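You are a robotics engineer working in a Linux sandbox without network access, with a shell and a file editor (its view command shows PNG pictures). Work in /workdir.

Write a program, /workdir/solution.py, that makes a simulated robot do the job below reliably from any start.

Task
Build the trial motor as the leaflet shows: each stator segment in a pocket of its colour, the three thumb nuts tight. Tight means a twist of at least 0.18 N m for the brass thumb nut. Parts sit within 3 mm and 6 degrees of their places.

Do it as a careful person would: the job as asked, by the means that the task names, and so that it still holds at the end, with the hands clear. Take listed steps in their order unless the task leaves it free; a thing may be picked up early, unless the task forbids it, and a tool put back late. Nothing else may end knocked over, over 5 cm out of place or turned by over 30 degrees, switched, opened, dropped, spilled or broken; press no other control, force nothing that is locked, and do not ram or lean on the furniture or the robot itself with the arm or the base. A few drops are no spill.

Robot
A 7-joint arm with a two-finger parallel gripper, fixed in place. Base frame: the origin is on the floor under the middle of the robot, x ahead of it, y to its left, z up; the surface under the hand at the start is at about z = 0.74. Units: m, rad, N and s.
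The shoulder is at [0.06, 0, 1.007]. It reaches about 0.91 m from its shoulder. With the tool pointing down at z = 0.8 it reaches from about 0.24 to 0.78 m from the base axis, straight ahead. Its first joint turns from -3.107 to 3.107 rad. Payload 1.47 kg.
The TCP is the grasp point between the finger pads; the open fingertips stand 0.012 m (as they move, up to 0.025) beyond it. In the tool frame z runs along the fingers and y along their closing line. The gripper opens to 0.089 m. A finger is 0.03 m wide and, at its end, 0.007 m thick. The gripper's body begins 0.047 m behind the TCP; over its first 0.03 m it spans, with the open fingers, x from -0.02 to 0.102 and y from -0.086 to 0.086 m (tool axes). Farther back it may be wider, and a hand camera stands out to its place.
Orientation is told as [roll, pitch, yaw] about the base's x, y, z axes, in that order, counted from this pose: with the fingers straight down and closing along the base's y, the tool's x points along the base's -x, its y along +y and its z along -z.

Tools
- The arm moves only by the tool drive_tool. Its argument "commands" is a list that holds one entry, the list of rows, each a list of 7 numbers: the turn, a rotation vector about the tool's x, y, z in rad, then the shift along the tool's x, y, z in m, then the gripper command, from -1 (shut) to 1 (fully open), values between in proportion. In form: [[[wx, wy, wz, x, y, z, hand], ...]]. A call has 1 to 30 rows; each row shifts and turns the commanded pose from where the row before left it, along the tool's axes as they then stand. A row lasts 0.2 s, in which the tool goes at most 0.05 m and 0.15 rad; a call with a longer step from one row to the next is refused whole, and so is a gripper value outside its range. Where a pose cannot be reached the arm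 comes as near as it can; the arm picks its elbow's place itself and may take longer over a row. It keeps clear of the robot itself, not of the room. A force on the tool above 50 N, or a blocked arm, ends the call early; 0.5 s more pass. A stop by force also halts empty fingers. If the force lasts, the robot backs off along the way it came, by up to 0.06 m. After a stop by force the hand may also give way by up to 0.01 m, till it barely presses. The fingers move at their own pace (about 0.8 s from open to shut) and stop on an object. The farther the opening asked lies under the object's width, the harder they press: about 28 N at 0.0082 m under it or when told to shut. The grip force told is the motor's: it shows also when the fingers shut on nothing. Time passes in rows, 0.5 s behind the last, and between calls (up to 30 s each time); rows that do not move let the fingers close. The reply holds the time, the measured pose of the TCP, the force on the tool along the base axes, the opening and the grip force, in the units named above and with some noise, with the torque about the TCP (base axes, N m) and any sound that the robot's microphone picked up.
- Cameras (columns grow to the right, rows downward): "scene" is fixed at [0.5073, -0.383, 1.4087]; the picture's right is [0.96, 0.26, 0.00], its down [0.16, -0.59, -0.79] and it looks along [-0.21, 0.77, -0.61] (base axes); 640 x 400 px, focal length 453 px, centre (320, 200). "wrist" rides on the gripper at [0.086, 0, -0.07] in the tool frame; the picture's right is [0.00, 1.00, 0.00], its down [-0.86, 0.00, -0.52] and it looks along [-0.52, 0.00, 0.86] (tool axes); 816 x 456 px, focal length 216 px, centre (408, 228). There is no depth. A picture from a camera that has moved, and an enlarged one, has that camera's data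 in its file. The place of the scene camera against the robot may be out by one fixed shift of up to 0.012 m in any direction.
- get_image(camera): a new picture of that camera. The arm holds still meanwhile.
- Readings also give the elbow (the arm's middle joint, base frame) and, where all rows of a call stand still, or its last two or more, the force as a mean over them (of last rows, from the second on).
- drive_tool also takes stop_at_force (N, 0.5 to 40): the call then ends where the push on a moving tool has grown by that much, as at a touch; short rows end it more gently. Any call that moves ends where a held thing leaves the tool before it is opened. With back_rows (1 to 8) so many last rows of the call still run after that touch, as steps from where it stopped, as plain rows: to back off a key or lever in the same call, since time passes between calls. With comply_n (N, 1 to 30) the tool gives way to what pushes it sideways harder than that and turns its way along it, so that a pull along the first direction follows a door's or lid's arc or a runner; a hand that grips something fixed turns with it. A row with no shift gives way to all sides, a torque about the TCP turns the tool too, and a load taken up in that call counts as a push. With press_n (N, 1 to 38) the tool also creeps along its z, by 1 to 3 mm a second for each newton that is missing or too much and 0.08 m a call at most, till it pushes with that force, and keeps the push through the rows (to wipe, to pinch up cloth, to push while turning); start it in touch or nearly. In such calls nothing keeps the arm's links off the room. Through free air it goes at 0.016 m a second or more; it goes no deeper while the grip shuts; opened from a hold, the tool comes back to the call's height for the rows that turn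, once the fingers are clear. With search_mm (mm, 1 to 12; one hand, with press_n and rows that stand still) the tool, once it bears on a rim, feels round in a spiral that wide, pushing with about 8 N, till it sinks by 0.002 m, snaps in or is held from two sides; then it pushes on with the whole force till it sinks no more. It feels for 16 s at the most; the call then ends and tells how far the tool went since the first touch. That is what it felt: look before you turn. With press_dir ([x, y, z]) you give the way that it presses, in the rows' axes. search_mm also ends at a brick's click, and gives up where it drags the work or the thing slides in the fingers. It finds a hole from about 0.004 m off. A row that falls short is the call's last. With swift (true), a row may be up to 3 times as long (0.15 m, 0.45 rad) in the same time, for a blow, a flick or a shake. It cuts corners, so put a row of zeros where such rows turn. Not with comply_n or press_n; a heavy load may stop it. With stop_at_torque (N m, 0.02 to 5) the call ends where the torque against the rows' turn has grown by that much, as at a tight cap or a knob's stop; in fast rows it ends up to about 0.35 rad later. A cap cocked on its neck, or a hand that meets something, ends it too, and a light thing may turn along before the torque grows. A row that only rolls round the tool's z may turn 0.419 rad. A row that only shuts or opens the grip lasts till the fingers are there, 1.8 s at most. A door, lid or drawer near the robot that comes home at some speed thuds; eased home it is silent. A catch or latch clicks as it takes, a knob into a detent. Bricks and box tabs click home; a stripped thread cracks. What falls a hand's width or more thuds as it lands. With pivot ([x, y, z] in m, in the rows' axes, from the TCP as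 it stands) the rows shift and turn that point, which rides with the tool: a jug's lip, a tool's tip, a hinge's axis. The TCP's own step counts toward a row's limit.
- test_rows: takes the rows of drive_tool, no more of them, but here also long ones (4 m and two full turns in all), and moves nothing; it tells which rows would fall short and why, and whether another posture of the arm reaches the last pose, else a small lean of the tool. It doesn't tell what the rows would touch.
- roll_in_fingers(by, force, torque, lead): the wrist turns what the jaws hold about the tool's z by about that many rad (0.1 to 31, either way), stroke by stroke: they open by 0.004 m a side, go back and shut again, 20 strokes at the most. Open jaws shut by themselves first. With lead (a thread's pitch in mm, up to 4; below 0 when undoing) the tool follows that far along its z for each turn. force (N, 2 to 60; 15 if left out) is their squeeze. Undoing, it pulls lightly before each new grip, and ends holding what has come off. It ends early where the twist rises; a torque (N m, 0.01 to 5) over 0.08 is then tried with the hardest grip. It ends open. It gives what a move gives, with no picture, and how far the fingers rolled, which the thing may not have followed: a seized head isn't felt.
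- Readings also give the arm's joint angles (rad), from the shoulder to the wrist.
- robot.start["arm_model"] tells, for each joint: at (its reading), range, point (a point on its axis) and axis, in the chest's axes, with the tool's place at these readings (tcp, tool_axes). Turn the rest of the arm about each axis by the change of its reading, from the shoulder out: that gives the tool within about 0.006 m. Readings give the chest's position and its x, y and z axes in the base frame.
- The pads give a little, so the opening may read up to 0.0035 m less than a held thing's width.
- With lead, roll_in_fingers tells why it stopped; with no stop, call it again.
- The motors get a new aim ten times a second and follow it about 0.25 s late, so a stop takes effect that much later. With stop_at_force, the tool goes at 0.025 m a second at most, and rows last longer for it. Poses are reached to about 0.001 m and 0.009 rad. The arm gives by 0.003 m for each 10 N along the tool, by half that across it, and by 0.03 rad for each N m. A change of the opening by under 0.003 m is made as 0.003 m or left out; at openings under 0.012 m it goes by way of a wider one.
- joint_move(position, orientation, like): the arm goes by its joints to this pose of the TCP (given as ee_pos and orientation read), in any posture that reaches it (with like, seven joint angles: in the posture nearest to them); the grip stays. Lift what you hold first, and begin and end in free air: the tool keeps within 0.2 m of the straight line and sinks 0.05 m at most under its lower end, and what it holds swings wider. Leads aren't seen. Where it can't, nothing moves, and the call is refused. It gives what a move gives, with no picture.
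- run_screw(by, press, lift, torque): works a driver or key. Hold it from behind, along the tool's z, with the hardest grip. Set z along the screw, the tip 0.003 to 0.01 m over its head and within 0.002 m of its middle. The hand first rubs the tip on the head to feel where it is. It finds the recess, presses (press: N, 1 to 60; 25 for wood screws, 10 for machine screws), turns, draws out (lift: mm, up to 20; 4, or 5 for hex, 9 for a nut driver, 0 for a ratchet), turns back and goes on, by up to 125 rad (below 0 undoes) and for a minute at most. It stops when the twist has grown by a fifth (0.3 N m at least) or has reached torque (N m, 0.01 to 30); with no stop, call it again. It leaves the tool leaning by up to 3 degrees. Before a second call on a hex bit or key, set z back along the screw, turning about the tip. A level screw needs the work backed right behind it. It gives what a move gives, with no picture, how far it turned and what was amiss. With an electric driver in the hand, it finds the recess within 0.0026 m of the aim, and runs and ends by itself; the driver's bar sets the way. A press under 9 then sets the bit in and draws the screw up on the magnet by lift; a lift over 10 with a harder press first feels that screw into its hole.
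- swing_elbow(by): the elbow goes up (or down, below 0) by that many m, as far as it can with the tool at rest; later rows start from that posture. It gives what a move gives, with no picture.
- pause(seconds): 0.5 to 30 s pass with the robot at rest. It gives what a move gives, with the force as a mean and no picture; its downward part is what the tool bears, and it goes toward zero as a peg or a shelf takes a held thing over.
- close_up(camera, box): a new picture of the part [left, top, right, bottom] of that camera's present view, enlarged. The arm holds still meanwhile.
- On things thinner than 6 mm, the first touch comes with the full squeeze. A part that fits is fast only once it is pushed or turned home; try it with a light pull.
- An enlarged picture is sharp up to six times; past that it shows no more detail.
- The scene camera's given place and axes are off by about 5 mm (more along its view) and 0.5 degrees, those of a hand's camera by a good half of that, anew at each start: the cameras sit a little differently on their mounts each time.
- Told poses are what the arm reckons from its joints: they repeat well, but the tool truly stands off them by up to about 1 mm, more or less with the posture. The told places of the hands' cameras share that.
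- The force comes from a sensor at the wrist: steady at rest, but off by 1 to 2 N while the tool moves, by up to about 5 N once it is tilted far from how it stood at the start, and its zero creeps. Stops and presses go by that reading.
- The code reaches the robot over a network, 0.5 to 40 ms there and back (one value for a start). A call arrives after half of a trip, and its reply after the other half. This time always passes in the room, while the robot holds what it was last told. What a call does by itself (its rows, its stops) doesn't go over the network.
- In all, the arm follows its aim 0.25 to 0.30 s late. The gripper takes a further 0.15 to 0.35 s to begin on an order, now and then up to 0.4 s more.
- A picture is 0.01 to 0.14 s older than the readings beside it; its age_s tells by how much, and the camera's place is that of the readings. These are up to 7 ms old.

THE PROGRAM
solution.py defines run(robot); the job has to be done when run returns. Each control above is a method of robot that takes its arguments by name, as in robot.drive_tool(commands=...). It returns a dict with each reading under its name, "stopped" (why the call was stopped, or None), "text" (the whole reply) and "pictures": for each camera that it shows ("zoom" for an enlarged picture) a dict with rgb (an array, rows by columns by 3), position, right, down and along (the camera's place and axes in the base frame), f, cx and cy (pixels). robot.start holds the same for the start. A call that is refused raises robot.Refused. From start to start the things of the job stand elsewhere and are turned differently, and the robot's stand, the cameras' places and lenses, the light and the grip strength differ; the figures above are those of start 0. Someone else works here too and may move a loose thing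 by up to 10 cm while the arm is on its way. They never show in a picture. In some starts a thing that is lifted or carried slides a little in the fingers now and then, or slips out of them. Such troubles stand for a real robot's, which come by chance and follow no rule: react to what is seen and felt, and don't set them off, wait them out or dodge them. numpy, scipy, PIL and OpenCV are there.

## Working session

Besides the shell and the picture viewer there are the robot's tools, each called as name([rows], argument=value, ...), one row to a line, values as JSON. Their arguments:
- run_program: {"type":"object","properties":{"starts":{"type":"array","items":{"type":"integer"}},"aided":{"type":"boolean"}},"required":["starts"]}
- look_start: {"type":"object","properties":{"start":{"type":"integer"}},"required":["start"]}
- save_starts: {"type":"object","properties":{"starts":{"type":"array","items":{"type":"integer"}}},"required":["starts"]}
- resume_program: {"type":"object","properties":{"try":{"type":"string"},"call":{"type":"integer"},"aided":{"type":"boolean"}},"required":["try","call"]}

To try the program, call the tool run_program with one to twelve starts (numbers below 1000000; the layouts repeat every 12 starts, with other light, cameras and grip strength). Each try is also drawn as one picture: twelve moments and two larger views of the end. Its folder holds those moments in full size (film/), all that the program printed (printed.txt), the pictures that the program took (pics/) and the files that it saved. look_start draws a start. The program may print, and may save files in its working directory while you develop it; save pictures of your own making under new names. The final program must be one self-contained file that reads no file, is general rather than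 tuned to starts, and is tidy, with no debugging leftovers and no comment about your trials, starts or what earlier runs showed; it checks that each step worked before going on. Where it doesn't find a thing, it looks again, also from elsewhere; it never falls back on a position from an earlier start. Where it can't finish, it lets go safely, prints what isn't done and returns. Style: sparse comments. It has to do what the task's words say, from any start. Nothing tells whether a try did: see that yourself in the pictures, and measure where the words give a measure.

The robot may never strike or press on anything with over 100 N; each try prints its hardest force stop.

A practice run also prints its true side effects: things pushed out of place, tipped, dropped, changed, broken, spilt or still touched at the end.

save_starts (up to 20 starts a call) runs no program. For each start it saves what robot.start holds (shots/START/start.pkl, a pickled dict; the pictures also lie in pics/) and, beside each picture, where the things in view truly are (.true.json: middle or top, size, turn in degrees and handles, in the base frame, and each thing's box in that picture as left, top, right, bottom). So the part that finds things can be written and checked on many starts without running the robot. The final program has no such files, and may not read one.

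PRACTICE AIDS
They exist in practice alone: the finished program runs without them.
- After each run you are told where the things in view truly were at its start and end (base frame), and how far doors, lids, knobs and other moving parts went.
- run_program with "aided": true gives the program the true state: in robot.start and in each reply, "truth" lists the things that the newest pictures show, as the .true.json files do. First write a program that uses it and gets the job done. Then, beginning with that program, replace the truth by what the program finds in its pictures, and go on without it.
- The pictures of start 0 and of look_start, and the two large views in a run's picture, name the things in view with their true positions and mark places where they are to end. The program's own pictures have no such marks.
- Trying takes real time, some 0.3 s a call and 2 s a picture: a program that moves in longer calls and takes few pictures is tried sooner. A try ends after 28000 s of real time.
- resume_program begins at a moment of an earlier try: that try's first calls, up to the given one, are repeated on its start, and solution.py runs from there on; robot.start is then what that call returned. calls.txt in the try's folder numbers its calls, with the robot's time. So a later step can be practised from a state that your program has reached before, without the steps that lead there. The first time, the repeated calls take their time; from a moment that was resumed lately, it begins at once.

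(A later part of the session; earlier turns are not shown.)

```bash
cd /workdir && cat src/a_head.py src/b_shapes.py src/c_view.py
```

```text
"""Builds the trial motor step by step as its leaflet shows, guided by the wrist camera and by touch."""
from dataclasses import dataclass, replace

import cv2
import numpy as np
from scipy.ndimage import gaussian_filter1d, maximum_filter1d
from scipy.optimize import least_squares
from scipy.spatial import ConvexHull, cKDTree
from scipy.spatial.distance import cdist
from scipy.spatial.transform import Rotation

MM = 1e-3
TAU = 2 * np.pi
EX, EY, UP = np.eye(3)
FLAT = np.array([1., 1., 0.])
DOWN = np.diag([-1., 1., -1.])
TABLE_GUESS = .74
CAMERA_AT = np.array([.086, 0., -.07])


class Trouble(Exception):
    """A step did not work out."""


class Slipped(Trouble):
    """The part has left the fingers."""


def rot(v):
    return Rotation.from_rotvec(np.asarray(v, float)).as_matrix()


def rotvec(R):
    return Rotation.from_matrix(R).as_rotvec()


def norm(v):
    return np.linalg.norm(v, axis=-1)


def unit(v):
    return v / np.maximum(norm(v), 1e-12)[..., None]


def wrap(a, period=TAU):
    return (a + period / 2) % period - period / 2


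def heading(a):
    return np.stack([np.cos(a), np.sin(a), np.zeros_like(a, float)], -1)


def bearing_of(v):
    return np.arctan2(v[1], v[0])


@dataclass
class Pose:
    p: np.ndarray
    R: np.ndarray

    def __matmul__(self, other):
        return Pose(self.p + self.R @ other.p, self.R @ other.R)

    def __call__(self, points):
        return np.asarray(points) @ self.R.T + self.p

    def __add__(self, shift):
        return Pose(self.p + shift, self.R)

    def inv(self):
        return Pose(-self.R.T @ self.p, self.R.T)

    @property
    def yaw(self):
        return bearing_of(self.R[:, 0])

    @property
    def tilt(self):
        return np.arccos(min(1., abs(self.R[2, 2])))


def upright(p, yaw=0.):
    return Pose(np.array(p, float), rot(yaw * UP))


ORIGIN = upright([0, 0, 0])


# ---------------------------------------------------------------- outlines of the parts
# An outline has a row for each edge sample: point, tangent, outward direction, and the mix of
# (red, green, blue, chroma) that is higher inside than outside; all zero takes either sense.

ANY = np.zeros(4)
LIGHT = np.array([.4, .2, .4, 0.])
GREY = np.array([.9, -.6, .4, -.5])
VIVID = np.array([0., 0., 0., 1.])
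BRASS = np.array([1., 0., -.8, 0.])
PAINT = {'red': np.array([.8, -1., .2, 0.]), 'yellow': np.array([.4, .5, -.9, 0.]),
         'blue': np.array([-.5, -.4, .9, 0.])}
STUD_RADIUS = .067
POCKET_RADIUS = .0409
THIRDS, NINTHS = np.arange(3) * TAU / 3, np.arange(9) * TAU / 9
LEAFLET_WIDTH, LEAFLET_LENGTH, LEAFLET_SLOPE = .42, .297, np.radians(62)


def samples(P, T, N, mix):
    return np.hstack([np.broadcast_to(x, (len(P), x.shape[-1])) for x in (P, T, N, mix)])


def line(a, b, outward, mix, step=1.6):
    a, b = np.array(a) * MM, np.array(b) * MM
    n = max(2, round(norm(b - a) / step / MM))
    return samples(a + np.outer((np.arange(n) + .7) / (n + .4), b - a), unit(b - a), np.array(outward, float), mix)


def polygon(corners, z, mix, step=1.6):
    c = np.c_[corners, np.full(len(corners), z)]
    return np.vstack([line(a, b, unit(np.cross(b - a, UP)), mix, step) for a, b in zip(c, np.roll(c, -1, 0))])


def arc(r, z, mix, n=36, about=0., half=np.pi, x=0.):
    a = about + half * ((np.arange(n) + .5) * 2 / n - 1)
    return samples((r * heading(a) + [x, 0, z]) * MM, heading(a + TAU / 4), heading(a), mix)


def flanks(r, z0, z1, eye, mix, step=1.6):
    off = np.arccos(min(1., r * MM / max(norm(eye[:2]), 1e-6)))
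    out = [heading(bearing_of(eye) + s * off) for s in (-1, 1)]
    return [line(r * d + z0 * UP, r * d + z1 * UP, d, mix, step) for d in out] if off > .9 else []


def moved(rows, pose):
    return np.hstack([pose(rows[:, :3]), rows[:, 3:6] @ pose.R.T, rows[:, 6:9] @ pose.R.T, rows[:, 9:]])


def turned(rows, a):
    return moved(rows, upright([0, 0, 0], a))


def unhidden(rows, eye, r, top):
    """Drops the samples that lie behind a cylinder round the part's axis."""
    P = rows[:, :3]
    d = (eye - P) * (np.maximum(top * MM - P[:, 2], 0) / np.maximum(eye[2] - P[:, 2], 1e-6))[:, None]
    t = np.clip(-(P * d * FLAT).sum(1) / np.maximum((d * d * FLAT).sum(1), 1e-12), 0, 1)
    return rows[(norm((P + t[:, None] * d) * FLAT) > r * MM) | (P[:, 2] >= top * MM)]


def half_width(y):
    return 13.25 + .364 * y


def segment_outline(colour):
    mix = PAINT[colour]
    caps = [[(-half_width(a), a), (half_width(a), a), (half_width(b), b), (-half_width(b), b)]
            for a, b in ((5.2, 15), (-15, -10.5))]
    tops = [polygon(c, 44, mix) for c in caps]

    def outline(eye):
        rows = list(tops)
        for s in (-1, 1):
            if (eye - [s * .01325, 0, 0]) @ [s * .94, -.342, 0] > .3 * norm(eye - .04 * UP):
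                for a, b in ((7, 15), (-15, -12.2)):
                    for z, m in ((36, mix), (0, ANY)):
                        rows.append(line([s * half_width(a), a, z], [s * half_width(b), b, z], -UP, m))
                for y, out in ((6.7, 1), (-12, -1)):
                    rows.append(line([s * half_width(y), y, 2], [s * half_width(y), y, 35], out * EY, mix, 4))
        return np.vstack(rows)
    return outline


class Wedge:
    """A block of a segment, with the edges of its faces; the faces named in joined lie against other blocks."""
    FACES = {'in': (0, 1, 5, 4), 'out': (2, 3, 7, 6), 'left': (3, 0, 4, 7), 'right': (1, 2, 6, 5),
             'foot': (3, 2, 1, 0), 'top': (4, 5, 6, 7)}

    def __init__(self, ys, zs, mix, joined=(), inset=0., step=2.):
        corners = np.array([(s * (half_width(y) - inset), y, z) for z in zs
                            for s, y in ((-1, ys[0]), (1, ys[0]), (1, ys[1]), (-1, ys[1]))])
        faces = list(self.FACES.values())
        self.normals = np.array([unit(np.cross(*np.diff(corners[list(f[:3])], axis=0))) for f in faces])
        self.levels = (self.normals * corners[[f[0] for f in faces]]).sum(1) * MM
        self.free = np.array([name not in joined for name in self.FACES])
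        rows, self.sides = [], []
        for i, face in enumerate(faces):
            for a, b in zip(face, face[1:] + face[:1]):
                j = next(k for k, other in enumerate(faces) if k != i and a in other and b in other)
                if mix.any() or self.free[j]:
                    rows.append(line(corners[a], corners[b], unit(np.cross(corners[b] - corners[a], self.normals[i])), mix, step))
                    self.sides += [(i, j)] * len(rows[-1])
        self.rows, self.sides = np.vstack(rows), np.array(self.sides)

    def outline(self, eye):
        facing = self.normals @ eye - self.levels
        front = self.free & (facing > .12 * norm(eye))
        return self.rows[front[self.sides[:, 0]] & ~front[self.sides[:, 1]]]

    def hides(self, P, eye):
        rate = (eye - P) @ self.normals.T
        t = (self.levels - .3 * MM - P @ self.normals.T) / (rate + 1e-12)
        return np.where(rate < 0, t, 0).max(1) < np.where(rate > 0, t, 1).min(1)


def fallen_segment_outline(colour):
    mix = PAINT[colour]
    blocks = [Wedge((5.2, 15), (36, 44), mix, ['foot']), Wedge((-15, -10.5), (36, 44), mix, ['foot']),
              Wedge((5.2, 6.7), (0, 36), mix, ['top', 'out'], step=4), Wedge((-12, -10.5), (0, 36), mix, ['top', 'in'], step=4),
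              Wedge((6.7, 15), (0, 36), ANY, ['top', 'in'], step=3), Wedge((-15, -12), (0, 36), ANY, ['top', 'out'], step=3)]
    coil = Wedge((-10.5, 5.2), (3, 41), ANY, inset=1.5)

    def outline(eye):
        rows = np.vstack([b.outline(eye) for b in blocks])
        return rows[~np.any([b.hides(rows[:, :3], eye) for b in blocks + [coil]], 0)]
    return outline


def bearing_outline(eye):
    return np.vstack([arc(13.1, 16, -LIGHT, 48), arc(8.8, 16, LIGHT, 28),
                      arc(15.8, 15.8, GREY, 20, bearing_of(-eye), 1.5)])


def spacer_outline(eye):
    near, steep = bearing_of(eye), norm(eye[:2]) < .012
    rows = [arc(7.4, 15.6, LIGHT, 22, near + np.pi, 1.5), arc(3.6, 14.7, -LIGHT, 8, near + np.pi, 1.2),
            arc(7.45, 15.6 if steep else .4, LIGHT, 22, near, 1.4)]
    return np.vstack(rows + flanks(7.5, 1, 15, eye, LIGHT, 2.5))


def nut_outline(eye):
    return np.vstack([arc(13.2, 15.6, BRASS, 26, bearing_of(-eye), 1.6), arc(12.9, 15.6, BRASS, 14, bearing_of(eye), 1.4),
                      arc(3.35, 15.2, -BRASS, 14)])


def rotor_outline(eye):
    disc = unhidden(arc(22.5, 50, BRASS, 64), eye, 7, 118)
    over = min(110., 50 + 15 * max(eye[2] - .05, .01) / max(norm(eye[:2]), .01))
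    return np.vstack([disc, arc(5.1, 118, ANY, 10, bearing_of(-eye), 1.5)]
                     + flanks(6, 51, over, eye, -BRASS, max(2., (over - 50) / 8)))


def fallen_drum_outline(r, z0, z1, mix, step):
    """A cylinder seen from the side: its flanks, and at each end the half of the rim that borders on the ground."""
    def outline(eye):
        rows = flanks(r, z0 + 1, z1 - 1, eye, mix, step)
        for z, out in ((z0, -1), (z1, 1)):
            rim = arc(r, z, mix, round(2 * r / step) + 2, bearing_of(eye * (-1 if (eye[2] - z * MM) * out > 0 else 1)), 1.2)
            rim[:, 6:9] = out * UP
            rows.append(rim)
        return np.vstack(rows)
    return outline


def fallen_rotor_outline(eye):
    body = fallen_drum_outline(24, 20, 50, ANY, 3)(eye)
    body = body[(abs(np.cross(body[:, :3], unit(eye * FLAT))[:, 2]) > .009) | (body[:, :3] @ (eye * FLAT) > 0)]
    shaft = np.vstack(flanks(6, 54, 116, eye, ANY, 4) + flanks(6, 1, 14, eye, ANY, 3) + [arc(6, 118, ANY, 5, bearing_of(eye), 1.2)])
    clear = abs(np.clip(shaft[:, 2], .02, .05) - shaft[:, 2]) > .024 * (eye[2] - .035) * np.sign(.035 - shaft[:, 2]) / norm(eye[:2])
    return np.vstack([body, shaft[clear]])


def silhouette(r, height, eye, mix, n, half=np.pi, hole=False):
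    """The edge of a plate round a stud's place, which is its top edge on the far side."""
    rows = arc(r, 0, mix, n, 0, half, STUD_RADIUS / MM)
    rows[:, 2] = height * MM * ((((eye - rows[:, :3]) * rows[:, 6:9]).sum(1) < 0) != hole)
    return rows


def thrice(third, eye):
    return np.vstack([turned(third(rot(-a * UP) @ eye), a) for a in THIRDS])


def ring_outline(eye):
    tracks = [arc(r + 1.56 * s, 11.1, s * BRASS, 5, 0, .85) for r in (35.9, 41.9, 47.9) for s in (-1, 1)]
    post = turned(arc(3.25, 16.9, np.array([0., 1., -.3, 0.]), 12, x=42), TAU / 6)
    rows = thrice(lambda e: np.vstack(tracks + [post, silhouette(9, 3.3, e, np.array([0., -1., 0., 0.]), 12, 2.)]), eye)
    return unhidden(rows, eye, 53, 11)


def shield_outline(eye):
    def arm(e):
        sides = [line([27, 8 * s, z], [55, 8 * s, z], s * EY, GREY, 5) for s in (-1, 1) for z in [6 * (s * e[1] < .008)]]
        return np.vstack(sides + [silhouette(9.75, 5.9, e, GREY, 16, 2.),
                                  arc(3.5, 6, -LIGHT, 8, bearing_of(e - STUD_RADIUS * EX), 1.5, STUD_RADIUS / MM)])
    far = bearing_of(-eye)
    return np.vstack([unhidden(thrice(arm, eye), eye, 22, 18), arc(22, 17.6, LIGHT, 12, far, 1.3),
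                      arc(17.5, 18, ANY, 12, far + np.pi, 1.2), arc(16.45, 16.7, ANY, 12, far, 1.2)])


def stand_outline(eye):
    return np.vstack([arc(22, 27.5, LIGHT, 30, bearing_of(-eye), 1.6), arc(6.9, 27, -LIGHT, 12)])


RIM_MARKS = np.vstack([turned(polygon([(58.1, -10), (63, -10), (63, 10), (58.1, 10)], 44.3, VIVID, 4), k * TAU / 9)
                       for k in range(9)])
FLOOR_MARKS = np.vstack([turned(polygon([(36.1, -6.9), (49.8, -6.9), (49.8, 6.9), (36.1, 6.9)], 30.3, VIVID, 5), k * TAU / 9)
                         for k in range(9)])


def housing_outline(eye):
    P = FLOOR_MARKS[:, :3]
    at_rim = P + (eye - P) * (.044 - P[:, 2:]) / (eye[2] - P[:, 2:])
    clear = (norm(at_rim[:, :2]) < .055) & (norm((at_rim - P)[:, :2]) < .009)
    return np.vstack([RIM_MARKS, FLOOR_MARKS[clear], arc(64.1, 44, LIGHT, 40, bearing_of(-eye), 1.4)])


PLATE_EDGE = polygon([(-90, -90), (90, -90), (90, 90), (-90, 90)], 10, np.array([0., -1., 0., 0.]), 6)


def plate_outline(eye):
    return PLATE_EDGE[((eye - PLATE_EDGE[:, :3]) * PLATE_EDGE[:, 6:9]).sum(1) < 0]


def stud_outline(eye):
    return thrice(lambda e: np.vstack([arc(6.5, 43, LIGHT, 12, 0, 1.2, 67), arc(2, 108.5, ANY, 6, x=67)]), eye)


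LEAFLET_RISE = LEAFLET_LENGTH * np.array([0, np.cos(LEAFLET_SLOPE), np.sin(LEAFLET_SLOPE)])
LEAFLET_EDGE = np.vstack([line(-LEAFLET_WIDTH / 2 / MM * EX, LEAFLET_WIDTH / 2 / MM * EX, -EY, GREY, 15)]
                         + [line(x * EX, x * EX + .4 * LEAFLET_RISE / MM, np.sign(x) * EX, GREY, 15)
                            for x in (-LEAFLET_WIDTH / 2 / MM, LEAFLET_WIDTH / 2 / MM)])


# ---------------------------------------------------------------- the room that things take, as surface points

def drum(r, z0, z1, x=0., hollow=0.):
    circles = [(q, z1) for q in np.arange(r, hollow, -4)] + [(r, z) for z in np.arange(z0, z1, 6)]
    return np.vstack([arc(q, z, ANY, 4 * int(.36 * q + 1), x=x)[:, :3] for q, z in circles])


def sheet(corner, a, b, step):
    u, v = np.meshgrid(*(np.linspace(0, 1, int(norm(np.array(e)) / step) + 2) for e in (a, b)))
    return (np.array(corner) + np.outer(u, a) + np.outer(v, b)) * MM


def threefold(points):
    return np.vstack([points @ rot(a * UP).T for a in THIRDS])


SEGMENT_BODY = np.array([(u * half_width(y), y, z) for y in np.linspace(-15, 15, 8) for u in np.linspace(-1, 1, 8)
                         for z in np.linspace(0, 44, 9) if abs(u) == 1 or abs(y) == 15 or z in (0, 44)]) * MM
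RING_BODY = np.vstack([drum(53, 0, 11, hollow=28), threefold(drum(9, 0, 4, 67)), threefold(drum(3.3, 11, 17, -42))])
SHIELD_BODY = np.vstack([drum(22, 0, 18), threefold(np.vstack([
    drum(9.8, 0, 6, 67), sheet([22, -8, 6], 36 * EX, 16 * EY, 5), sheet([22, -2, 11], 22 * EX, 4 * EY, 5)]))])
HOUSING_BODY = np.vstack([drum(64, 10, 44, hollow=55), threefold(drum(3, 44, 108.5, 67)), threefold(drum(6.5, 25, 43, 67))])
ROTOR_BODY = np.vstack([drum(6, 0, 118), drum(24, 20, 50), drum(24, 20, 20)])
PLATE_BODY = sheet([-90, -90, 10], 180 * EX, 180 * EY, 6)
LEAFLET_BODY = sheet(-LEAFLET_WIDTH / 2 / MM * EX, LEAFLET_WIDTH / MM * EX, LEAFLET_RISE / MM, 9)


# ---------------------------------------------------------------- pictures

class View:
    """A picture with its camera, corrected for the mount's error and the colour cast."""

    def __init__(self, pic, mount=np.zeros(6), gain=1.):
        self.img = pic['rgb']
        self.size = np.array(self.img.shape[1::-1])
        self.f, self.c = pic['f'], np.array([pic['cx'], pic['cy']]) - .5
        u, _, v = np.linalg.svd(np.array([pic['right'], pic['down'], pic['along']]).T)
        self.told = Pose(np.array(pic['position'], float), u @ v)
        self.screens = ()
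        self.remount(mount)
        self.recolour(gain)

    def recolour(self, gain):
        rgb = self.img[..., :3] * np.float32(gain)
        self.img = np.dstack([rgb, np.ptp(rgb, axis=2)]).astype(np.float32)
        self.masks = classify(self.img)

    def remount(self, mount):
        self.cam = self.told @ Pose(mount[:3], rot(mount[3:6]))
        self.eye = self.cam.p

    def project(self, P):
        q = (P - self.eye) @ self.cam.R
        return self.f * q[..., :2] / np.maximum(q[..., 2:], 1e-3) + self.c

    def at_height(self, uv, z):
        uv = np.asarray(uv, float)
        d = np.concatenate([(uv - self.c) / self.f, np.ones(uv.shape[:-1] + (1,))], -1) @ self.cam.R.T
        return self.eye + d * (z - self.eye[2]) / np.minimum(d[..., 2:], -.05)

    def pixel(self, P):
        return max((P - self.eye) @ self.cam.R[:, 2], .02) / self.f

    def colours(self, uv, img=None):
        m = uv.reshape(-1, uv.shape[-2], 2).astype(np.float32)
        out = cv2.remap(self.img if img is None else img, m, None, cv2.INTER_LINEAR, borderMode=cv2.BORDER_REPLICATE)
        return out.reshape(*uv.shape[:-1], -1)

    def shows(self, P, margin=3):
        """Which points lie in the picture and not behind the hand."""
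        uv = self.project(P)
        ok = ((uv > margin) & (uv < self.size - 1 - margin)).all(-1)
        for frame, lo, hi in self.screens:
            e = frame(self.eye)
            d = frame(P) - e + 1e-12
            a, b = (lo - e) / d, (hi - e) / d
            enter, leave = np.minimum(a, b).max(-1), np.maximum(a, b).min(-1)
            ok &= (enter > leave) | (enter > 1) | (leave < 0)
        return ok

    def place(self, outline, pose):
        rows = outline(pose.inv()(self.eye))
        P = pose(rows[:, :3])
        uv = self.project(P)
        t = unit(self.project(P + 1e-4 * rows[:, 3:6] @ pose.R.T) - uv)
        n = t[:, ::-1] * [1, -1]
        n *= np.sign(((self.project(P + 1e-4 * rows[:, 6:9] @ pose.R.T) - uv) * n).sum(1) + 1e-12)[:, None]
        return rows, P, uv, n

    def search(self, outline, poses, span, step):
        """Coarse match: slides each pose over a square of the table plane and gives the best."""
        g = np.arange(-span, span + step / 2, step)
        shifts = np.stack(np.meshgrid(g, g, [0.]), -1).reshape(-1, 3)
        gap = max(1.2, .8 * step / self.pixel(poses[0].p))
        img = cv2.GaussianBlur(self.img, (0, 0), gap / 2) if gap > 2 else self.img
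        best = (-1., poses[0])
        for pose in poses:
            rows, P, uv, n = self.place(outline, pose)
            keep = np.flatnonzero(self.shows(P))[::1 + len(P) // 130]
            if len(keep) < 8:
                continue
            at, mix = self.project(P[keep] + shifts[:, None]), rows[keep, 9:]
            d = self.colours(at - gap * n[keep], img) - self.colours(at + gap * n[keep], img)
            score = np.tanh(contrast(d, mix) / 30).sum(1) / max(len(keep), .6 * min(len(P), 130))
            if score.max() > best[0]:
                best = (score.max(), pose + shifts[score.argmax()])
        return best

    def edges(self, outline, pose, reach):
        """Finds the picture's edge across each visible sample."""
        rows, P, uv, n = self.place(outline, pose)
        total, keep = len(P), self.shows(P)
        rows, uv, n = rows[keep], uv[keep], n[keep]
        if len(uv) < 8:
            return None
        reach = max(1.5, reach / self.pixel(pose.p))
        s = np.arange(-np.ceil(reach) - 3, np.ceil(reach) + 3.1, .5)
        across = uv[:, None] + s[:, None] * n[:, None]
        profile = sum(self.colours(across + k * (n[:, ::-1] * [1, -1])[:, None]) for k in (-1.2, 0, 1.2)) / 3
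        drop = -6 * gaussian_filter1d(profile, 1.8, axis=1, order=1, mode='nearest')
        force = contrast(drop.transpose(1, 0, 2), rows[:, 9:]).T
        peak = (force >= np.roll(force, 1, 1)) & (force > np.roll(force, -1, 1)) & (force > 7) & (abs(s) <= reach)
        i = (peak * np.sqrt(abs(force)) * np.exp(-(s / reach) ** 2)).argmax(1).clip(1, len(s) - 2)
        k = np.arange(len(i))
        a, b, c = force[k, i - 1], force[k, i], force[k, i + 1]
        offset = s[i] + .25 * np.clip((a - c) / np.minimum(a - 2 * b + c, -1e-6), -2, 2)
        ok = peak[k, i]
        return rows[ok, :3], (uv + offset[:, None] * n)[ok], n[ok], max(len(uv), .45 * total)


def contrast(d, mix):
    signed = (d * mix).sum(-1)
    return signed if mix.any(1).all() else np.where(mix.any(1), signed, .6 * norm(d[..., :3]))


def refine(views, outline, pose, slack, reaches=(2.5, 1.2, .7), frame=np.eye(3)):
    """Fits a pose to the edges; slack is how far it may stray along and about the axes of frame."""
    start, x, slack, score = pose, np.zeros(6), np.array(slack, float), 0.
    for reach in reaches:
        found = [(v, e) for v in views for e in [v.edges(outline, pose, reach * MM)] if e and len(e[0]) > 5]
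        if not found:
            return 0., pose
        for _ in range(4):
            H, g, hits = np.eye(6), -x, 0
            for view, (P, uv, n, _) in found:
                W = pose(P)
                q = (W - view.eye) @ view.cam.R
                miss = ((uv - view.project(W)) * n).sum(1)
                grad = np.c_[n, -(n * q[:, :2]).sum(1) / q[:, 2]] * (view.f / q[:, 2:]) @ view.cam.R.T
                J = np.hstack([grad @ frame, np.cross(W - pose.p, grad) @ frame]) * slack
                fine = max(.7, .3 * MM / view.pixel(pose.p))
                scale = max(.6 * fine, reach * MM / view.pixel(pose.p) / 3.5)
                w = 1 / (1 + (miss / scale) ** 2) ** 2 / fine ** 2
                H, g = H + J.T @ (J * w[:, None]), g + J.T @ (w * miss)
                hits += (abs(miss) < 1.3 * fine).sum()
            x = x + np.linalg.solve(H, g)
            pose = Pose(start.p + frame @ (x * slack)[:3], rot(frame @ (x * slack)[3:]) @ start.R)
        score = hits / sum(e[3] for _, e in found)
    return score, pose


def classify(img):
    r, g, b, chroma = np.moveaxis(img, -1, 0)
    top = np.maximum(np.maximum(r, g), b)
    green = (g > 1.18 * r) & (g > 1.08 * b)
    warm = (r > 60) & (r > .98 * g) & (g - b > .15 * r)
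    return {'table': green, 'other': ~green,
            'red': (r > 60) & (g < .52 * r) & (abs(g - b) < .15 * r),
            'blue': (b > 60) & (b > 1.45 * r) & (b > 1.2 * g),
            'yellow': warm & (g > .58 * r) & (g - b > .26 * r),
            'copper': warm & (g < .62 * r),
            'pale': ~green & (chroma < .24 * top) & (top > 105),
            'neutral': ~green & (chroma < .24 * top + 6)}


def blobs(view, mask, z):
    """Gives the middle, the deepest point and the length of each patch, taken to lie at height z."""
    out = []
    for contour in cv2.findContours(mask.astype(np.uint8), cv2.RETR_LIST, cv2.CHAIN_APPROX_NONE)[0]:
        if len(contour) < 10 or cv2.contourArea(contour, True) > -12:
            continue
        P = view.at_height(contour[:, 0], z)
        (x, y), r = cv2.minEnclosingCircle(P[:, :2].astype(np.float32) * 1000)
        corner = contour[:, 0].min(0) - 1
        filled = np.zeros((np.ptp(contour[:, 0], axis=0) + 3)[::-1], np.uint8)
        cv2.drawContours(filled, [contour - corner], 0, 1, -1)
        deepest = cv2.minMaxLoc(cv2.distanceTransform(filled, cv2.DIST_L2, 5))[3] + corner
        out.append((np.array([x * MM, y * MM, z]), view.at_height(deepest, z), 2 * r * MM))
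    return out
```

```bash
cd /workdir && cat src/d_kinds.py src/e_calib.py
```

```text
# ---------------------------------------------------------------- the hand and its grasps

OPEN = .089
HAND_DOWN = np.diag([1., -1., -1.])
LEANS = (.35, .6, .8, .96, 1.08)
ALL_ROUND = np.arange(24) * TAU / 24


def hand(yaw, lean=0.):
    """Tool axes with the camera's side along yaw and the fingers leaning that way."""
    return rot(yaw * UP) @ rot(-lean * EY) @ HAND_DOWN


def tip(width):
    """How far the fingertips stand beyond the TCP at this opening."""
    return np.sqrt(.055 ** 2 - (.03547 - (OPEN - width) / 2) ** 2) - .02974


def hand_boxes(width):
    """Boxes in the tool frame that hold the fingers (the first eight), the gripper, the camera and the wrist."""
    w, t = width / 2, tip(width)
    finger = np.array([[(-.015, w, t - .013), (.015, w + .007, t)], [(-.015, w, t - .032), (.015, w + .0135, t - .013)],
                       [(-.015, w, t - .052), (.015, w + .025, t - .032)], [(-.015, w, -.06), (.015, w + .043, t - .052)]])
    body = [[(-.02, -.052, -.08), (.02, .052, -.047)], [(-.042, -.055, -.26), (.042, .055, -.077)],
            [(.02, -.03, -.11), (.103, .03, -.05)], [(-.067, -.03, -.14), (-.02, .03, -.092)]]
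    return np.vstack([finger, np.sort(finger * [1, -1, 1], axis=1), body])


@dataclass
class Grasp:
    """The hand's pose on a part. It suits the motor, or rights a fallen part at one of some leans, or only moves it."""
    pose: Pose
    width: float
    cost: float = 0.
    suits: bool = False
    rights: tuple = ()
    inside: bool = False
    opening: float = OPEN


def grasp_at(point, yaw, width, lean=0., edge=0., roll=0., **use):
    """The fingertips' line passes through point, edge off its middle."""
    R = rot(roll * heading(yaw)) @ hand(yaw, lean)
    return Grasp(Pose(point - R @ [-edge, 0, tip(width)], R), width, **use)


def pinch(middle, yaw, width, tips, low, cost=0., suits=False, roll=0.):
    """A straight grasp with the fingertips at height tips, and leaning ones with the pads' corners at height low."""
    out = [grasp_at(middle + tips * UP, yaw, width, roll=roll, cost=cost, suits=suits)]
    for lean in LEANS:
        edge = .012 * min(1., lean / .6)
        point = middle + (low + (.015 - edge) * np.sin(lean)) * UP
        out.append(grasp_at(point, yaw, width, lean, edge, roll, cost=cost + 2 * lean, suits=suits and low > .07))
    return out


def round_grasps(width, tips, low):
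    return [g for a in ALL_ROUND for g in pinch(np.zeros(3), a, width, tips, low, suits=True)]


def block_grasps(body, costs, tips, low):
    """Grasps across a block from several sides, given by their angles in degrees."""
    out = []
    for degrees, cost in costs.items():
        x, y = heading(np.radians([degrees, degrees + 90]))
        gripped = body[body[:, 2] > low]
        along, across = gripped @ x, gripped @ y
        touch = min((along[abs(across - e) < MM] for e in (across.min(), across.max())), key=np.ptp)
        middle = touch.mean() * x + (across.min() + across.max()) / 2 * y
        out += [g for s in (-1, 1) for g in pinch(middle, bearing_of(s * x), np.ptp(across), tips, low, cost)]
    return out


def segment_grasps():
    costs = {0: 0, 70: 1, 110: 1, 15: 2, 165: 2, 90: 3, 55: 3, 125: 3, 35: 4, 145: 4}
    return [grasp_at(.037 * UP, a, .03, suits=True) for a in (0, np.pi)] + block_grasps(SEGMENT_BODY, costs, .026, .022)


def ring_grasps():
    walls = [a for a in ALL_ROUND if abs(wrap(a, TAU / 3)) > .5]
    return ([grasp_at(.003 * UP, a, .039, suits=True, inside=True) for a in ALL_ROUND]
            + [g for a in walls for s in (-1, 1) for g in pinch(.0415 * heading(a), a + s * TAU / 4, .023, .003, .003, 1)])


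def righting(point, width, leans, tilt, edge=0., roll=0.):
    """Grasps from which the hand swings over to stand a lying part up, leaving it at most tilt to fall by itself."""
    return [grasp_at(np.array(point), 0., width, -lean, edge, roll,
                     rights=tuple(a for a in (1.05, .92, .8) if -.05 < TAU / 4 - lean - a < tilt)) for lean in leans]


# ---------------------------------------------------------------- the sorts of parts

@dataclass
class Looks:
    """What gives a part away in a picture: patches of a colour, their height and length, and the search round them."""
    masks: tuple
    face: float
    lengths: tuple
    span: float
    turns: tuple = (0,)
    good: float = .62


@dataclass(eq=False)
class Kind:
    """A sort of part as it stands; for a fallen one, rest is the pose of the standing one's frame."""
    name: str
    count: int
    outline: object
    body: np.ndarray
    looks: Looks
    grasps: list = ()
    rest: Pose = None

    def __post_init__(self):
        self.radius, self.height = norm(self.body[:, :2]).max(), self.body[:, 2].max()


KINDS = {k.name: k for k in [
    Kind('housing', 1, housing_outline, HOUSING_BODY, Looks(('pale',), .044, (.09, .2), .012, range(0, 40, 4), .5)),
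    Kind('ring', 1, ring_outline, RING_BODY, Looks(('copper',), .012, (.06, .11), .004, range(0, 120, 3), .5), ring_grasps()),
    Kind('shield', 1, shield_outline, SHIELD_BODY, Looks(('pale',), .016, (.07, .18), .008, range(0, 120, 3), .5),
         round_grasps(.044, .012, .01)),
    Kind('stand', 1, stand_outline, np.vstack([drum(22, 0, 28), drum(50, 6, 10)]), Looks(('pale',), .027, (.035, .08), .014)),
    Kind('rotor', 1, rotor_outline, ROTOR_BODY, Looks(('yellow',), .05, (.034, .07), .01, good=.55), round_grasps(.012, .085, .078)),
    *[Kind(c, 3, segment_outline(c), SEGMENT_BODY, Looks((c,), .044, (.024, .075), .018, range(0, 360, 10), .55), segment_grasps())
      for c in PAINT],
    Kind('bearing', 2, bearing_outline, drum(16, 0, 16), Looks(('pale', 'neutral'), .016, (.014, .045), .006),
         round_grasps(.032, .0095, .003)),
    Kind('nut', 3, nut_outline, drum(13.2, 0, 15.6), Looks(('yellow',), .015, (.02, .045), .008, good=.55),
         round_grasps(.026, .007, .004)),
    Kind('spacer', 3, spacer_outline, drum(7.5, 0, 16), Looks(('pale',), .012, (.011, .04), .006), round_grasps(.015, .008, .003))]}
LOOSE = [k for k in KINDS.values() if k.grasps]


def fallen(name, down, outline, looks, grasps, costs=None):
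    """The kind as it lies with a direction of its own down, in a frame whose x runs to its top end."""
    standing, down = KINDS[name], unit(np.array(down, float))
    x = EX if down[2] else UP
    R = np.array([x, np.cross(-down, x), -down])
    points = standing.body @ R.T
    rest = Pose(-(points.min(0) + np.ptp(points, axis=0) * FLAT / 2), R)
    body = rest(standing.body)
    low = .3 * body[:, 2].max()
    return Kind(name, standing.count, lambda eye: moved(outline(rest.inv()(eye)), rest), body, looks,
                grasps + block_grasps(body, costs or {}, low, .6 * low), rest)


def fallen_segments(colour):
    outline, looks = fallen_segment_outline(colour), Looks((colour,), .025, (.014, .07), .024, range(0, 360, 10), .55)
    costs = {90: 0, 0: 2, 60: 3, 120: 3, 30: 3, 150: 3}
    cases = [(-EY, righting([.002, 0, .02], .0374, (.35, .55, .7), .33)),
             (EY, righting([.012, 0, .0018], .0364, (.22,), .33, -.015)),
             (UP, righting([0, 0, .03], .03, (.3, .5), .5))]
    cases += [([.94 * s, -.342, 0], righting([.01, -.0022 * s, .0122], .03, (.25, .45), .33, -.015, .349 * s)) for s in (-1, 1)]
    return [fallen(colour, down, outline, looks, grasps, costs) for down, grasps in cases]


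def fallen_rotor():
    grasps = [grasp_at(np.array([.018, 0, .018]), 0., .012, -lean, suits=True) for lean in (.52, .6)]
    grasps += [g for a in (0, np.pi) for roll in (0, -.4, .4)
               for g in pinch(-.022 * EX + .008 * np.sin(roll) * heading(a + TAU / 4), a, .048, .016, .012, 3 * abs(roll), roll=roll)]
    return fallen('rotor', EX, fallen_rotor_outline, Looks(('other',), .024, (.06, .16), .024, range(0, 360, 5), .5), grasps)


FALLEN = {**{c: fallen_segments(c) for c in PAINT}, 'rotor': [fallen_rotor()],
          'spacer': [fallen('spacer', EX, fallen_drum_outline(7.5, 0, 16, LIGHT, 1.3),
                            Looks(('pale',), .008, (.014, .04), .006, range(0, 360, 10)),
                            righting([-.003, 0, .0025], .015, (0.,), .55, .015), {0: 0, 90: 0})]}
ON_TABLE = (.004, .004, .0003, .001, .001, .2)


@dataclass(eq=False)
class Part:
    kind: Kind
    pose: Pose
    score: float = 1.
    slant: float = 0.

    @property
    def rank(self):
        return KINDS[self.kind.name].radius

    @property
    def points(self):
        return self.pose(self.kind.body)


def match(view, kind, p, span):
    poses = [upright(p, a) for a in np.radians(kind.looks.turns)]
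    rough, pose = view.search(kind.outline, poses, span, max(1.5 * MM, span / 8))
    if rough < .2:
        return Part(kind, pose, 0.)
    score, pose = refine([view], kind.outline, pose, ON_TABLE)
    return Part(kind, pose, score, norm(unit(pose.p - view.eye)[:2]))


def detect(view, table, kinds, wanted):
    """Finds the parts of these kinds in one picture, at the places that are wanted."""
    found = []
    for kind in kinds:
        looks, tried = kind.looks, []
        for mask in looks.masks:
            for middle, deepest, length in blobs(view, view.masks[mask], table + looks.face):
                p = (deepest if kind.name in ('housing', 'shield') else middle) * FLAT + table * UP
                if looks.lengths[0] < length < looks.lengths[1] and wanted(p) and all(norm(p - t) > looks.span / 2 for t in tried):
                    tried.append(p)
                    found.append(match(view, kind, p, looks.span))
    return [f for f in found if f.score > f.kind.looks.good]


def match_housing(view, p, turns, span):
    """Finds the housing in a picture whose camera is not yet calibrated."""
    poses = [upright(p + dz * UP, a) for a in turns for dz in (-.007, 0, .007)]
    pose = view.search(housing_outline, poses, span, .002)[1]
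    return refine([view], housing_outline, pose, (.01, .01, .01, .02, .02, .1), (3, 2, 1.2, .7))


def calibrate(views, housing, doubt):
    """Fits the camera's mount and the housing's pose together to views from all round; doubt is that of its height."""
    found = []
    for view in views:
        score, pose = match_housing(view, housing.p, [housing.yaw], .02)
        if score > .5:
            found.append((view, view.edges(housing_outline, pose, .7 * MM)))
    if len(found) < 4:
        raise Trouble('the housing is not seen well enough')

    def misses(x):
        pose, out = upright(housing.p + x[6:9], housing.yaw + x[9]), [.3 * x[:6] / .005, x[8:9] / doubt]
        for view, (P, uv, n, _) in found:
            view.remount(x[:6])
            out.append(((uv - view.project(pose(P))) * n).sum(1))
        return np.concatenate(out)

    x = least_squares(misses, np.zeros(10), x_scale=1e-3).x
    fit = least_squares(misses, x, x_scale=1e-3, loss='cauchy', f_scale=.4)
    misses(fit.x)
    return fit.x[:6], upright(housing.p + fit.x[6:9], housing.yaw + fit.x[9])


def find_leaflet(views, housing, facing):
    """Looks for the foot of the standing leaflet beyond the housing."""
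    maps = [cv2.blur(m['pale'] - 1. * m['table'], (5, 5)).astype(np.float32) for m in (v.masks for v in views)]
    rows = LEAFLET_EDGE[::2]
    probes = np.vstack([rows[:, :3] + s * .014 * rows[:, 6:9] for s in (-1, 1)])
    sense = np.repeat([1, -1], len(rows))
    grid = np.stack(np.meshgrid(np.arange(.12, .5, .015), np.arange(-.4, .4, .02), [0.]), -1).reshape(-1, 3)
    places = housing.p + grid @ rot(facing * UP).T
    best = (0., None)
    for yaw in facing - TAU / 4 + np.arange(-.75, .8, .075):
        P = places[:, None] + probes @ rot(yaw * UP).T
        seen = [v.shows(P) for v in views]
        votes = sum(v.colours(v.project(P), m)[..., 0] * s for v, m, s in zip(views, maps, seen))
        score = (votes / np.maximum(sum(seen), 1) * sense).mean(1)
        if score.max() > best[0]:
            best = (score.max(), upright(places[score.argmax()], yaw))
    if best[0] < .35:
        return None
    return refine(views, lambda eye: LEAFLET_EDGE, best[1], (.02, .02, 1e-5, .05, 1e-5, .1), (20, 10, 5, 3))[1]
```

```bash
cd /workdir && cat src/f_arm.py src/g_bench.py
```

```text
# ---------------------------------------------------------------- the arm

CAMERA_AXES = np.array([[0, 1, 0], [-.856, 0, -.517], [-.517, 0, .856]]).T
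TWIST_LIMIT = 2.8
LINK_RADIUS = .055


def box_gap(points, boxes):
    """The least distance from the points to the boxes, below zero inside one."""
    near = points[((points > boxes.min((0, 1)) - .03) & (points < boxes.max((0, 1)) + .03)).all(1)]
    d = np.maximum(boxes[:, :1] - near, near - boxes[:, 1:])
    return (norm(np.maximum(d, 0)) + np.minimum(d.max(-1), 0)).min(initial=.03)


def lowest(pose, boxes):
    return pose.p[2] + (boxes * pose.R[2]).min(1).sum(1).min()


def between(a, b, t):
    return Pose(a.p + t * (b.p - a.p), a.R @ rot(t * rotvec(a.R.T @ b.R)))


def apart(a, b):
    return norm(b.p - a.p), norm(rotvec(a.R.T @ b.R))


def straight(a, b, step=.03, turn=.12):
    distance, angle = apart(a, b)
    n = int(max(distance / step, angle / turn)) + 1
    return [between(a, b, (i + 1) / n) for i in range(n)]


class Arm:
    """Keeps track of the commanded pose and turns paths into rows."""

    def __init__(self, robot):
        model = robot.start['arm_model']
        joints = np.array(model['point']) + robot.start['chest position']
        along = np.array(model['tool_axes'][2])
        to_tcp = np.array(model['tcp']) - model['point'][5]
        self.robot, self.shoulder = robot, joints[1]
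        self.span = norm(joints[3] - joints[1]) + norm(joints[5] - joints[3])
        self.length, self.crank = to_tcp @ along, norm(np.cross(to_tcp, along))
        self.lens = robot.start['pictures']['wrist']
        self.asked = OPEN
        self.read(robot.start)
        self.aim = self.pose

    def read(self, reply):
        self.reply = reply
        self.pose = Pose(np.array(reply['ee_pos'], float),
                         Rotation.from_euler('xyz', reply['orientation']).as_matrix() @ DOWN)
        self.width, self.force = reply['gripper_width'], np.array(reply['wrist_force'], float)
        return reply.get('stopped')

    def azimuth(self, p):
        return bearing_of(p - self.shoulder)

    def around(self, azimuth, radius, height):
        return self.shoulder * FLAT + radius * heading(azimuth) + height * UP

    def polar(self, pose):
        """Azimuth, radius, height, lean (two) and the wrist's twist of a pose."""
        az = self.azimuth(pose.p)
        R = rot(-az * UP) @ pose.R
        axis = np.cross(-UP, R[:, 2])
        lean = unit(axis) * np.arctan2(norm(axis), -R[2, 2])
        return np.array([az, norm((pose.p - self.shoulder)[:2]), pose.p[2], *lean[:2],
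                         -bearing_of(rot(-lean) @ R[:, 0])])

    def unpolar(self, c):
        return Pose(self.around(*c[:3]), rot(c[0] * UP) @ rot([c[3], c[4], 0]) @ hand(-c[5]))

    def wrist(self, pose):
        z, out = pose.R[:, 2], heading(self.azimuth(pose.p))
        return pose.p - self.length * z - self.crank * unit(out - (out @ z) * z)

    def links(self, pose):
        """Middles of balls that hold the wrist and the forearm."""
        wrist = self.wrist(pose)
        side, back = heading(self.azimuth(wrist) + TAU / 4), unit(self.shoulder - wrist)
        return wrist + np.array([.03 * side, -.03 * side, .06 * back, .12 * back, .18 * back])

    def spare(self, pose):
        return self.span - norm(self.wrist(pose) - self.shoulder)

    def reaches(self, pose):
        az, r, _, _, _, twist = self.polar(pose)
        return self.spare(pose) > .006 and r > .2 and abs(twist) + pose.tilt < TWIST_LIMIT and abs(az) < 1.95

    def drawn_in(self, pose):
        """The pose, nearer to the base if it is out of reach."""
        while self.spare(pose) < .005 and norm((pose.p - self.shoulder)[:2]) > .3:
            pose = pose + -.003 * heading(self.azimuth(pose.p))
        return pose

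    def swing(self, a, b, step=.04, turn=.13):
        """A path round the base that keeps the wrist within its range and starts and ends softly."""
        a, b = self.polar(a), self.polar(b)
        d = b - a
        n = max(norm([d[0] * max(a[1], b[1]), d[1]]) / step, (abs(d[0] - d[5]) + norm(d[3:5])) / turn)
        steps = np.ones(int(n) + 1) if n < 2 else np.r_[.5, np.ones(int(n)), .5]
        return [self.unpolar(a + t * d) for t in np.cumsum(np.r_[0, steps]) / steps.sum()]

    def follow(self, path, **options):
        """Drives through the poses and tells why it stopped early, if it did."""
        grip = float(np.clip(2 * self.asked / OPEN - 1, -1, 1))
        for i in range(0, len(path), 30):
            piece = path[i:i + 30]
            steps = [a.inv() @ b for a, b in zip([self.aim] + piece, piece)]
            rows = [[*map(float, rotvec(s.R)), *map(float, s.p), grip] for s in steps]
            stopped = self.read(self.robot.drive_tool(commands=[rows], **options))
            distance, angle = apart(self.pose, piece[-1])
            if not stopped and norm(self.force) < 8 and (distance > .012 or angle > .08) and 'press_n' not in options:
                stopped = 'the arm fell short'
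            self.aim = self.pose if stopped or 'press_n' in options else piece[-1]
            if stopped:
                return stopped

    def move(self, goal, step=.03, **options):
        return self.follow(straight(self.aim, goal, step), **options)

    def resync(self):
        """In free air the commanded pose is the measured one, up to rounding."""
        distance, angle = apart(self.aim, self.pose)
        if distance > .001 or angle > .007:
            self.aim = self.pose

    def settle(self, goal):
        for _ in range(4):
            if abs(goal.p - self.pose.p).max() < .00062 and abs(rotvec(goal.R @ self.pose.R.T)).max() < .007:
                break
            self.aim = self.pose
            stopped = self.follow(straight(self.aim, goal) + [goal])
            if stopped:
                return stopped
        self.aim = goal

    def straighten(self):
        """Brings the elbow back over the line to the hand, which stays where it is."""
        q = self.reply['joint angles']
        az, *_, twist = self.polar(self.pose)
        self.read(self.robot.joint_move(position=self.reply['ee_pos'], orientation=self.reply['orientation'],
                                        like=[float(a) for a in (az, q[1], 0, q[3], 0, q[5], twist)]))
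        self.aim = self.pose

    def grip(self, width):
        self.asked = min(max(width, 0.), OPEN)
        return self.follow([self.aim])

    def picture(self, point, zoom):
        x, y, z = (self.pose.inv()(point) - CAMERA_AT) @ CAMERA_AXES
        half = np.array([self.lens['cx'], self.lens['cy']])
        middle = np.clip(half + self.lens['f'] * np.array([x, y]) / max(z, .01), half / zoom, 2 * half - half / zoom)
        box = [int(round(v)) for v in (*(middle - half / zoom), *(middle + half / zoom))]
        return self.robot.close_up(camera='wrist', box=box)['pictures']['zoom']


# ---------------------------------------------------------------- the bench

SURVEY_BOX = [190, 16, 626, 260]
TABLE_COLOUR = np.array([75, 135, 95])
PLATE_HALF, PLATE_TOP, RIM_TOP = .09, .01, .044


@dataclass
class Load:
    """A part in the hand, with its pose in the tool frame."""
    kind: Kind
    held: Pose
    grasp: Grasp


class Bench:
    """Knows what stands where on the table, and moves the hand clear of it."""

    def __init__(self, robot):
        self.robot, self.arm = robot, Arm(robot)
        self.mount, self.gain, self.table = np.zeros(6), 1., TABLE_GUESS
        self.housing = self.plate = self.studs = self.leaflet = self.load = None
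        self.loose, self.stands, self.built, self.known_top, self.may_lie = [], [], [], [], set()

    def obstacles(self, without=None):
        clouds = [p.points for p in self.loose + self.stands + self.built if p is not without]
        if self.studs:
            clouds += [self.studs(HOUSING_BODY), self.plate(PLATE_BODY)]
        if self.leaflet:
            clouds.append(self.leaflet(LEAFLET_BODY))
        return np.vstack(clouds + [np.zeros((1, 3))])

    def gap(self, pose, width, points):
        """The room between the arm's end and the points."""
        points = points[norm(points - pose.p) < .5]
        links = cdist(self.arm.links(pose), points).min(initial=1.) - LINK_RADIUS
        return min(box_gap(pose.inv()(points), hand_boxes(width)), links)

    def passes(self, pose, points, floor):
        width = max(self.arm.width, self.arm.asked)
        if lowest(pose, hand_boxes(width)) < self.table + floor:
            return False
        if self.load:
            at, body = pose @ self.load.held, self.load.kind.body
            box = np.array([[body.min(0), body.max(0)]])
            if lowest(at, box) < self.table + floor or box_gap(at.inv()(points), box) < .014:
                return False
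        return self.gap(pose, width, points) > .014

    def drive(self, path, **options):
        """Follows a path on which nothing should be met."""
        self.expect_free(self.arm.follow(path, **options))

    def expect_free(self, stopped):
        self.check_hold(stopped)
        if stopped:
            raise Trouble(f'the arm was stopped: {stopped}')

    def check_hold(self, stopped=None):
        load, arm = self.load, self.arm
        if load and ('left the tool' in (stopped or '') or not load.grasp.inside and arm.width < load.grasp.width / 3):
            raise Slipped(f'the {load.kind.name} has left the fingers')

    def travel(self, goal, floor=.06):
        """Goes up, round and down to the goal, no higher than the things on the way ask."""
        arm, points = self.arm, self.obstacles()
        arm.resync()
        way, need = arm.swing(arm.aim, goal), []
        for pose in way:
            while pose.p[2] < self.table + .42 and not self.passes(arm.drawn_in(pose), points, floor):
                pose = pose + .008 * UP
            need.append(pose.p[2])
        need = maximum_filter1d(need, 3)
        level = np.minimum(np.maximum.accumulate(need), np.maximum.accumulate(need[::-1])[::-1])
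        way = [arm.drawn_in(pose + (z - pose.p[2]) * UP) for pose, z in zip(way, level)]
        path = straight(arm.aim, way[0]) + way[:1]
        for a, b in zip(way, way[1:]):
            path += straight(a, b, .048, .145)
        self.drive(path + way[-1:] + straight(way[-1], goal) + [goal])

    def settle(self, goal):
        self.expect_free(self.arm.settle(goal))

    def view(self, point, zoom):
        return self.screened(View(self.arm.picture(point, zoom), self.mount, self.gain))

    def screened(self, view):
        width = self.load.grasp.width if self.load and self.load.grasp.inside else self.arm.width
        view.screens = [(self.arm.pose.inv(), lo - .0007, hi + .0007) for lo, hi in hand_boxes(width)[:8]]
        return view

    def overlook(self, p, height=.2, side=1.):
        """Takes a wide picture of a place from above."""
        arm = self.arm
        yaw = arm.azimuth(p) - side * TAU / 4
        self.travel(arm.drawn_in(Pose(p * FLAT + (self.table + height) * UP - .05 * heading(yaw), hand(yaw))), .13)
        return self.view(p, 1.4)

    def sweep(self, radius, height, side=1.):
        """Takes pictures of the whole table in reach."""
        arm, views = self.arm, []
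        azimuths = np.linspace(-.5, 1.75, 8) if side > 0 else np.linspace(-.4, 1.8, 8)
        for az in azimuths[::1 if arm.azimuth(arm.pose.p) < .6 else -1]:
            self.travel(Pose(arm.around(az, radius, self.table + height), hand(az - side * TAU / 4)), .13)
            picture = self.robot.close_up(camera='wrist', box=SURVEY_BOX)['pictures']['zoom']
            views.append(self.screened(View(picture, self.mount, self.gain)))
        return views

    def explore(self):
        """Finds the housing, the leaflet and the parts, and calibrates the camera on the way."""
        arm = self.arm
        twist = arm.reply['joint angles'][6]
        start = Pose(arm.aim.p * FLAT + max(arm.aim.p[2], self.table + .3) * UP, rot(.15 * twist * UP) @ arm.aim.R)
        self.drive(straight(arm.aim, start))
        for radius, side in ((.56, 1), (.46, -1), (.62, -1)):
            views = self.sweep(radius, .31, side)
            self.balance(views)
            found = [p for v in views for p in self.housings(v)]
            if found:
                break
        else:
            raise Trouble('the housing is not found')
        self.housing = max(found, key=lambda p: p.score).pose
        self.leaflet = find_leaflet(views, self.housing, arm.azimuth(self.housing.p))
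        self.measure_housing()
        for view in views:
            view.remount(self.mount)
        self.leaflet = find_leaflet(views, self.housing, arm.azimuth(self.housing.p))
        self.take_stock(views)

    def balance(self, views):
        greens = np.vstack([v.img[v.masks['table']][::20, :3] for v in views])
        change = TABLE_COLOUR / np.median(greens, 0) if len(greens) else np.ones(3)
        self.gain = self.gain * change
        for view in views:
            view.recolour(change)

    def housings(self, view):
        kind = KINDS['housing']
        for _, deepest, length in blobs(view, view.masks['pale'], self.table + RIM_TOP):
            if kind.looks.lengths[0] < length < kind.looks.lengths[1]:
                score, pose = match_housing(view, deepest * FLAT + self.table * UP, np.radians(kind.looks.turns), .016)
                if score > kind.looks.good:
                    yield Part(kind, upright(pose.p, pose.yaw), score)

    def measure_housing(self):
        arm, views = self.arm, []
        middle = self.housing.p + .04 * UP
        stations = [(-2.5, .04, 0, .2), (-1.15, .16, .35, .18), (0, .04, 0, .2), (1.15, -.02, -.35, .2), (2.5, .04, 0, .2)]
        for turn, back, lean, height in stations[::1 if arm.polar(arm.pose)[5] > 0 else -1]:
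            yaw = arm.azimuth(middle) + turn
            R = hand(yaw, -lean)
            self.travel(Pose(middle + height * UP + back * heading(yaw) - R @ CAMERA_AT, R), .125)
            views.append(self.view(middle, 1.7))
        self.mount, self.housing = calibrate(views, self.housing, .01)
        self.find_studs(views)
        self.table = self.housing.p[2]
        self.table = self.touch(self.studs(.06 * heading(TAU / 6) + RIM_TOP * UP), self.studs.yaw + TAU / 6) - RIM_TOP
        self.mount, self.housing = calibrate(views, upright(self.housing.p * FLAT + self.table * UP, self.housing.yaw), 1e-5)
        self.find_studs(views)
        self.pockets = [upright(self.housing(POCKET_RADIUS * heading(a)), self.housing.yaw + a - TAU / 4) for a in NINTHS]
        marks = self.housing(.0605 * heading(NINTHS) + RIM_TOP * UP)
        paint = np.median([v.colours(v.project(marks))[:, :3] for v in views], 0)
        self.colours = [max(PAINT, key=lambda c: rgb @ PAINT[c][:3]) for rgb in paint]
        if any(self.colours.count(c) != 3 for c in PAINT):
            raise Trouble('the colours of the pockets are not clear')

    def find_studs(self, views):
        def best(outline, yaws):
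            poses = [upright(self.housing.p, a) for a in yaws]
            return max(poses, key=lambda pose: sum(v.search(outline, [pose], 0, step)[0] for v in views))
        step = .5 * MM
        self.studs = best(stud_outline, self.housing.yaw + TAU / 18 + NINTHS[:3])
        step = 2 * MM
        self.plate = best(plate_outline, np.radians(np.arange(0, 90, 1.5)))

    def touch(self, point, radial):
        """Feels the height of a surface with the closed fingertips."""
        arm = self.arm
        yaw = arm.azimuth(point) + wrap(radial + TAU / 4 - arm.azimuth(point), np.pi)
        over = Pose(point + (tip(0) + .008) * UP, hand(yaw))
        arm.asked = 0.
        self.travel(over, .125)
        self.settle(over)
        if not arm.move(over + -.016 * UP, stop_at_force=4):
            raise Trouble('the housing is not felt')
        height = arm.pose.p[2] - tip(0)
        self.drive(straight(arm.aim, over + .07 * UP))
        return height

    def on_fixture(self, p):
        if abs(self.plate.inv()(p)[:2]).max() < PLATE_HALF:
            return True
        if self.leaflet:
            x, y, _ = self.leaflet.inv()(p)
            return abs(x) < LEAFLET_WIDTH / 2 + .005 and y > -.005
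        return False

    def may_stand(self, p):
        return .17 < norm((p - self.arm.shoulder)[:2]) < .97 and not self.on_fixture(p)

    def missing(self, name, parts=()):
        return KINDS[name].count - sum(p.kind.name == name for p in [*self.built, *parts])

    def lying_parts(self, view, standing, wanted):
        sure = [p for p in standing if p.score > .78]
        kinds = [k for name in self.may_lie if self.missing(name) for k in FALLEN.get(name, ())]
        return detect(view, self.table, kinds, lambda p: wanted(p) and all(norm(p - s.pose.p) > s.rank for s in sure))

    def take_stock(self, views):
        """Makes the list of loose parts anew from pictures of the whole table."""
        def best(found):
            kept = []
            for part in sorted(found, key=lambda p: (-p.rank, p.slant / 3 - p.score)):
                if self.missing(part.kind.name, kept) and not any(overlap(part, other) for other in kept):
                    kept.append(part)
            return kept
        found = [p for v in views for p in detect(v, self.table, [KINDS['stand']] + LOOSE, self.may_stand)]
        standing = best(found)
        self.may_lie |= {k.name for k in LOOSE if self.missing(k.name, standing)}
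        kept = best(found + [p for v in views for p in self.lying_parts(v, standing, self.may_stand)])
        self.stands = [p for p in kept if not p.kind.grasps] or self.stands
        self.loose = [p for p in kept if p.kind.grasps]
        self.known_top += [p.pose.p for p in kept]

    def notice(self, view, near, within):
        """Brings the list of loose parts up to date round a place, and gives those that the picture shows."""
        def wanted(p):
            return norm((p - near)[:2]) < within and self.may_stand(p)
        for part in self.loose[:]:
            top = part.points[part.kind.body[:, 2] > part.kind.looks.face - .006]
            shown = view.shows(top)
            bare = view.colours(view.project(top), view.masks['table'].astype(np.float32))[shown]
            if shown.mean() > .6 and wanted(part.pose.p) and bare.mean() > .85:
                self.loose.remove(part)
        found, seen = detect(view, self.table, [k for k in LOOSE if self.missing(k.name)], wanted), []
        for part in sorted(found + self.lying_parts(view, found, wanted), key=lambda p: (-p.rank, -p.score)):
            clash = [other for other in self.loose + self.stands if overlap(part, other)]
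            if not any(other in seen or other.rank > part.rank + MM for other in clash):
                self.loose = [other for other in self.loose if other not in clash] + [part]
                seen.append(part)
        return seen


def overlap(a, b):
    """Whether two finds claim the same room."""
    if norm((a.pose.p - b.pose.p)[:2]) > a.kind.radius + b.kind.radius:
        return False
    small, large = sorted((a, b), key=lambda p: p.kind.radius)
    return norm((large.points - small.pose.p)[:, :2]).min() < max(.004, .6 * min(small.kind.radius, .02))
```

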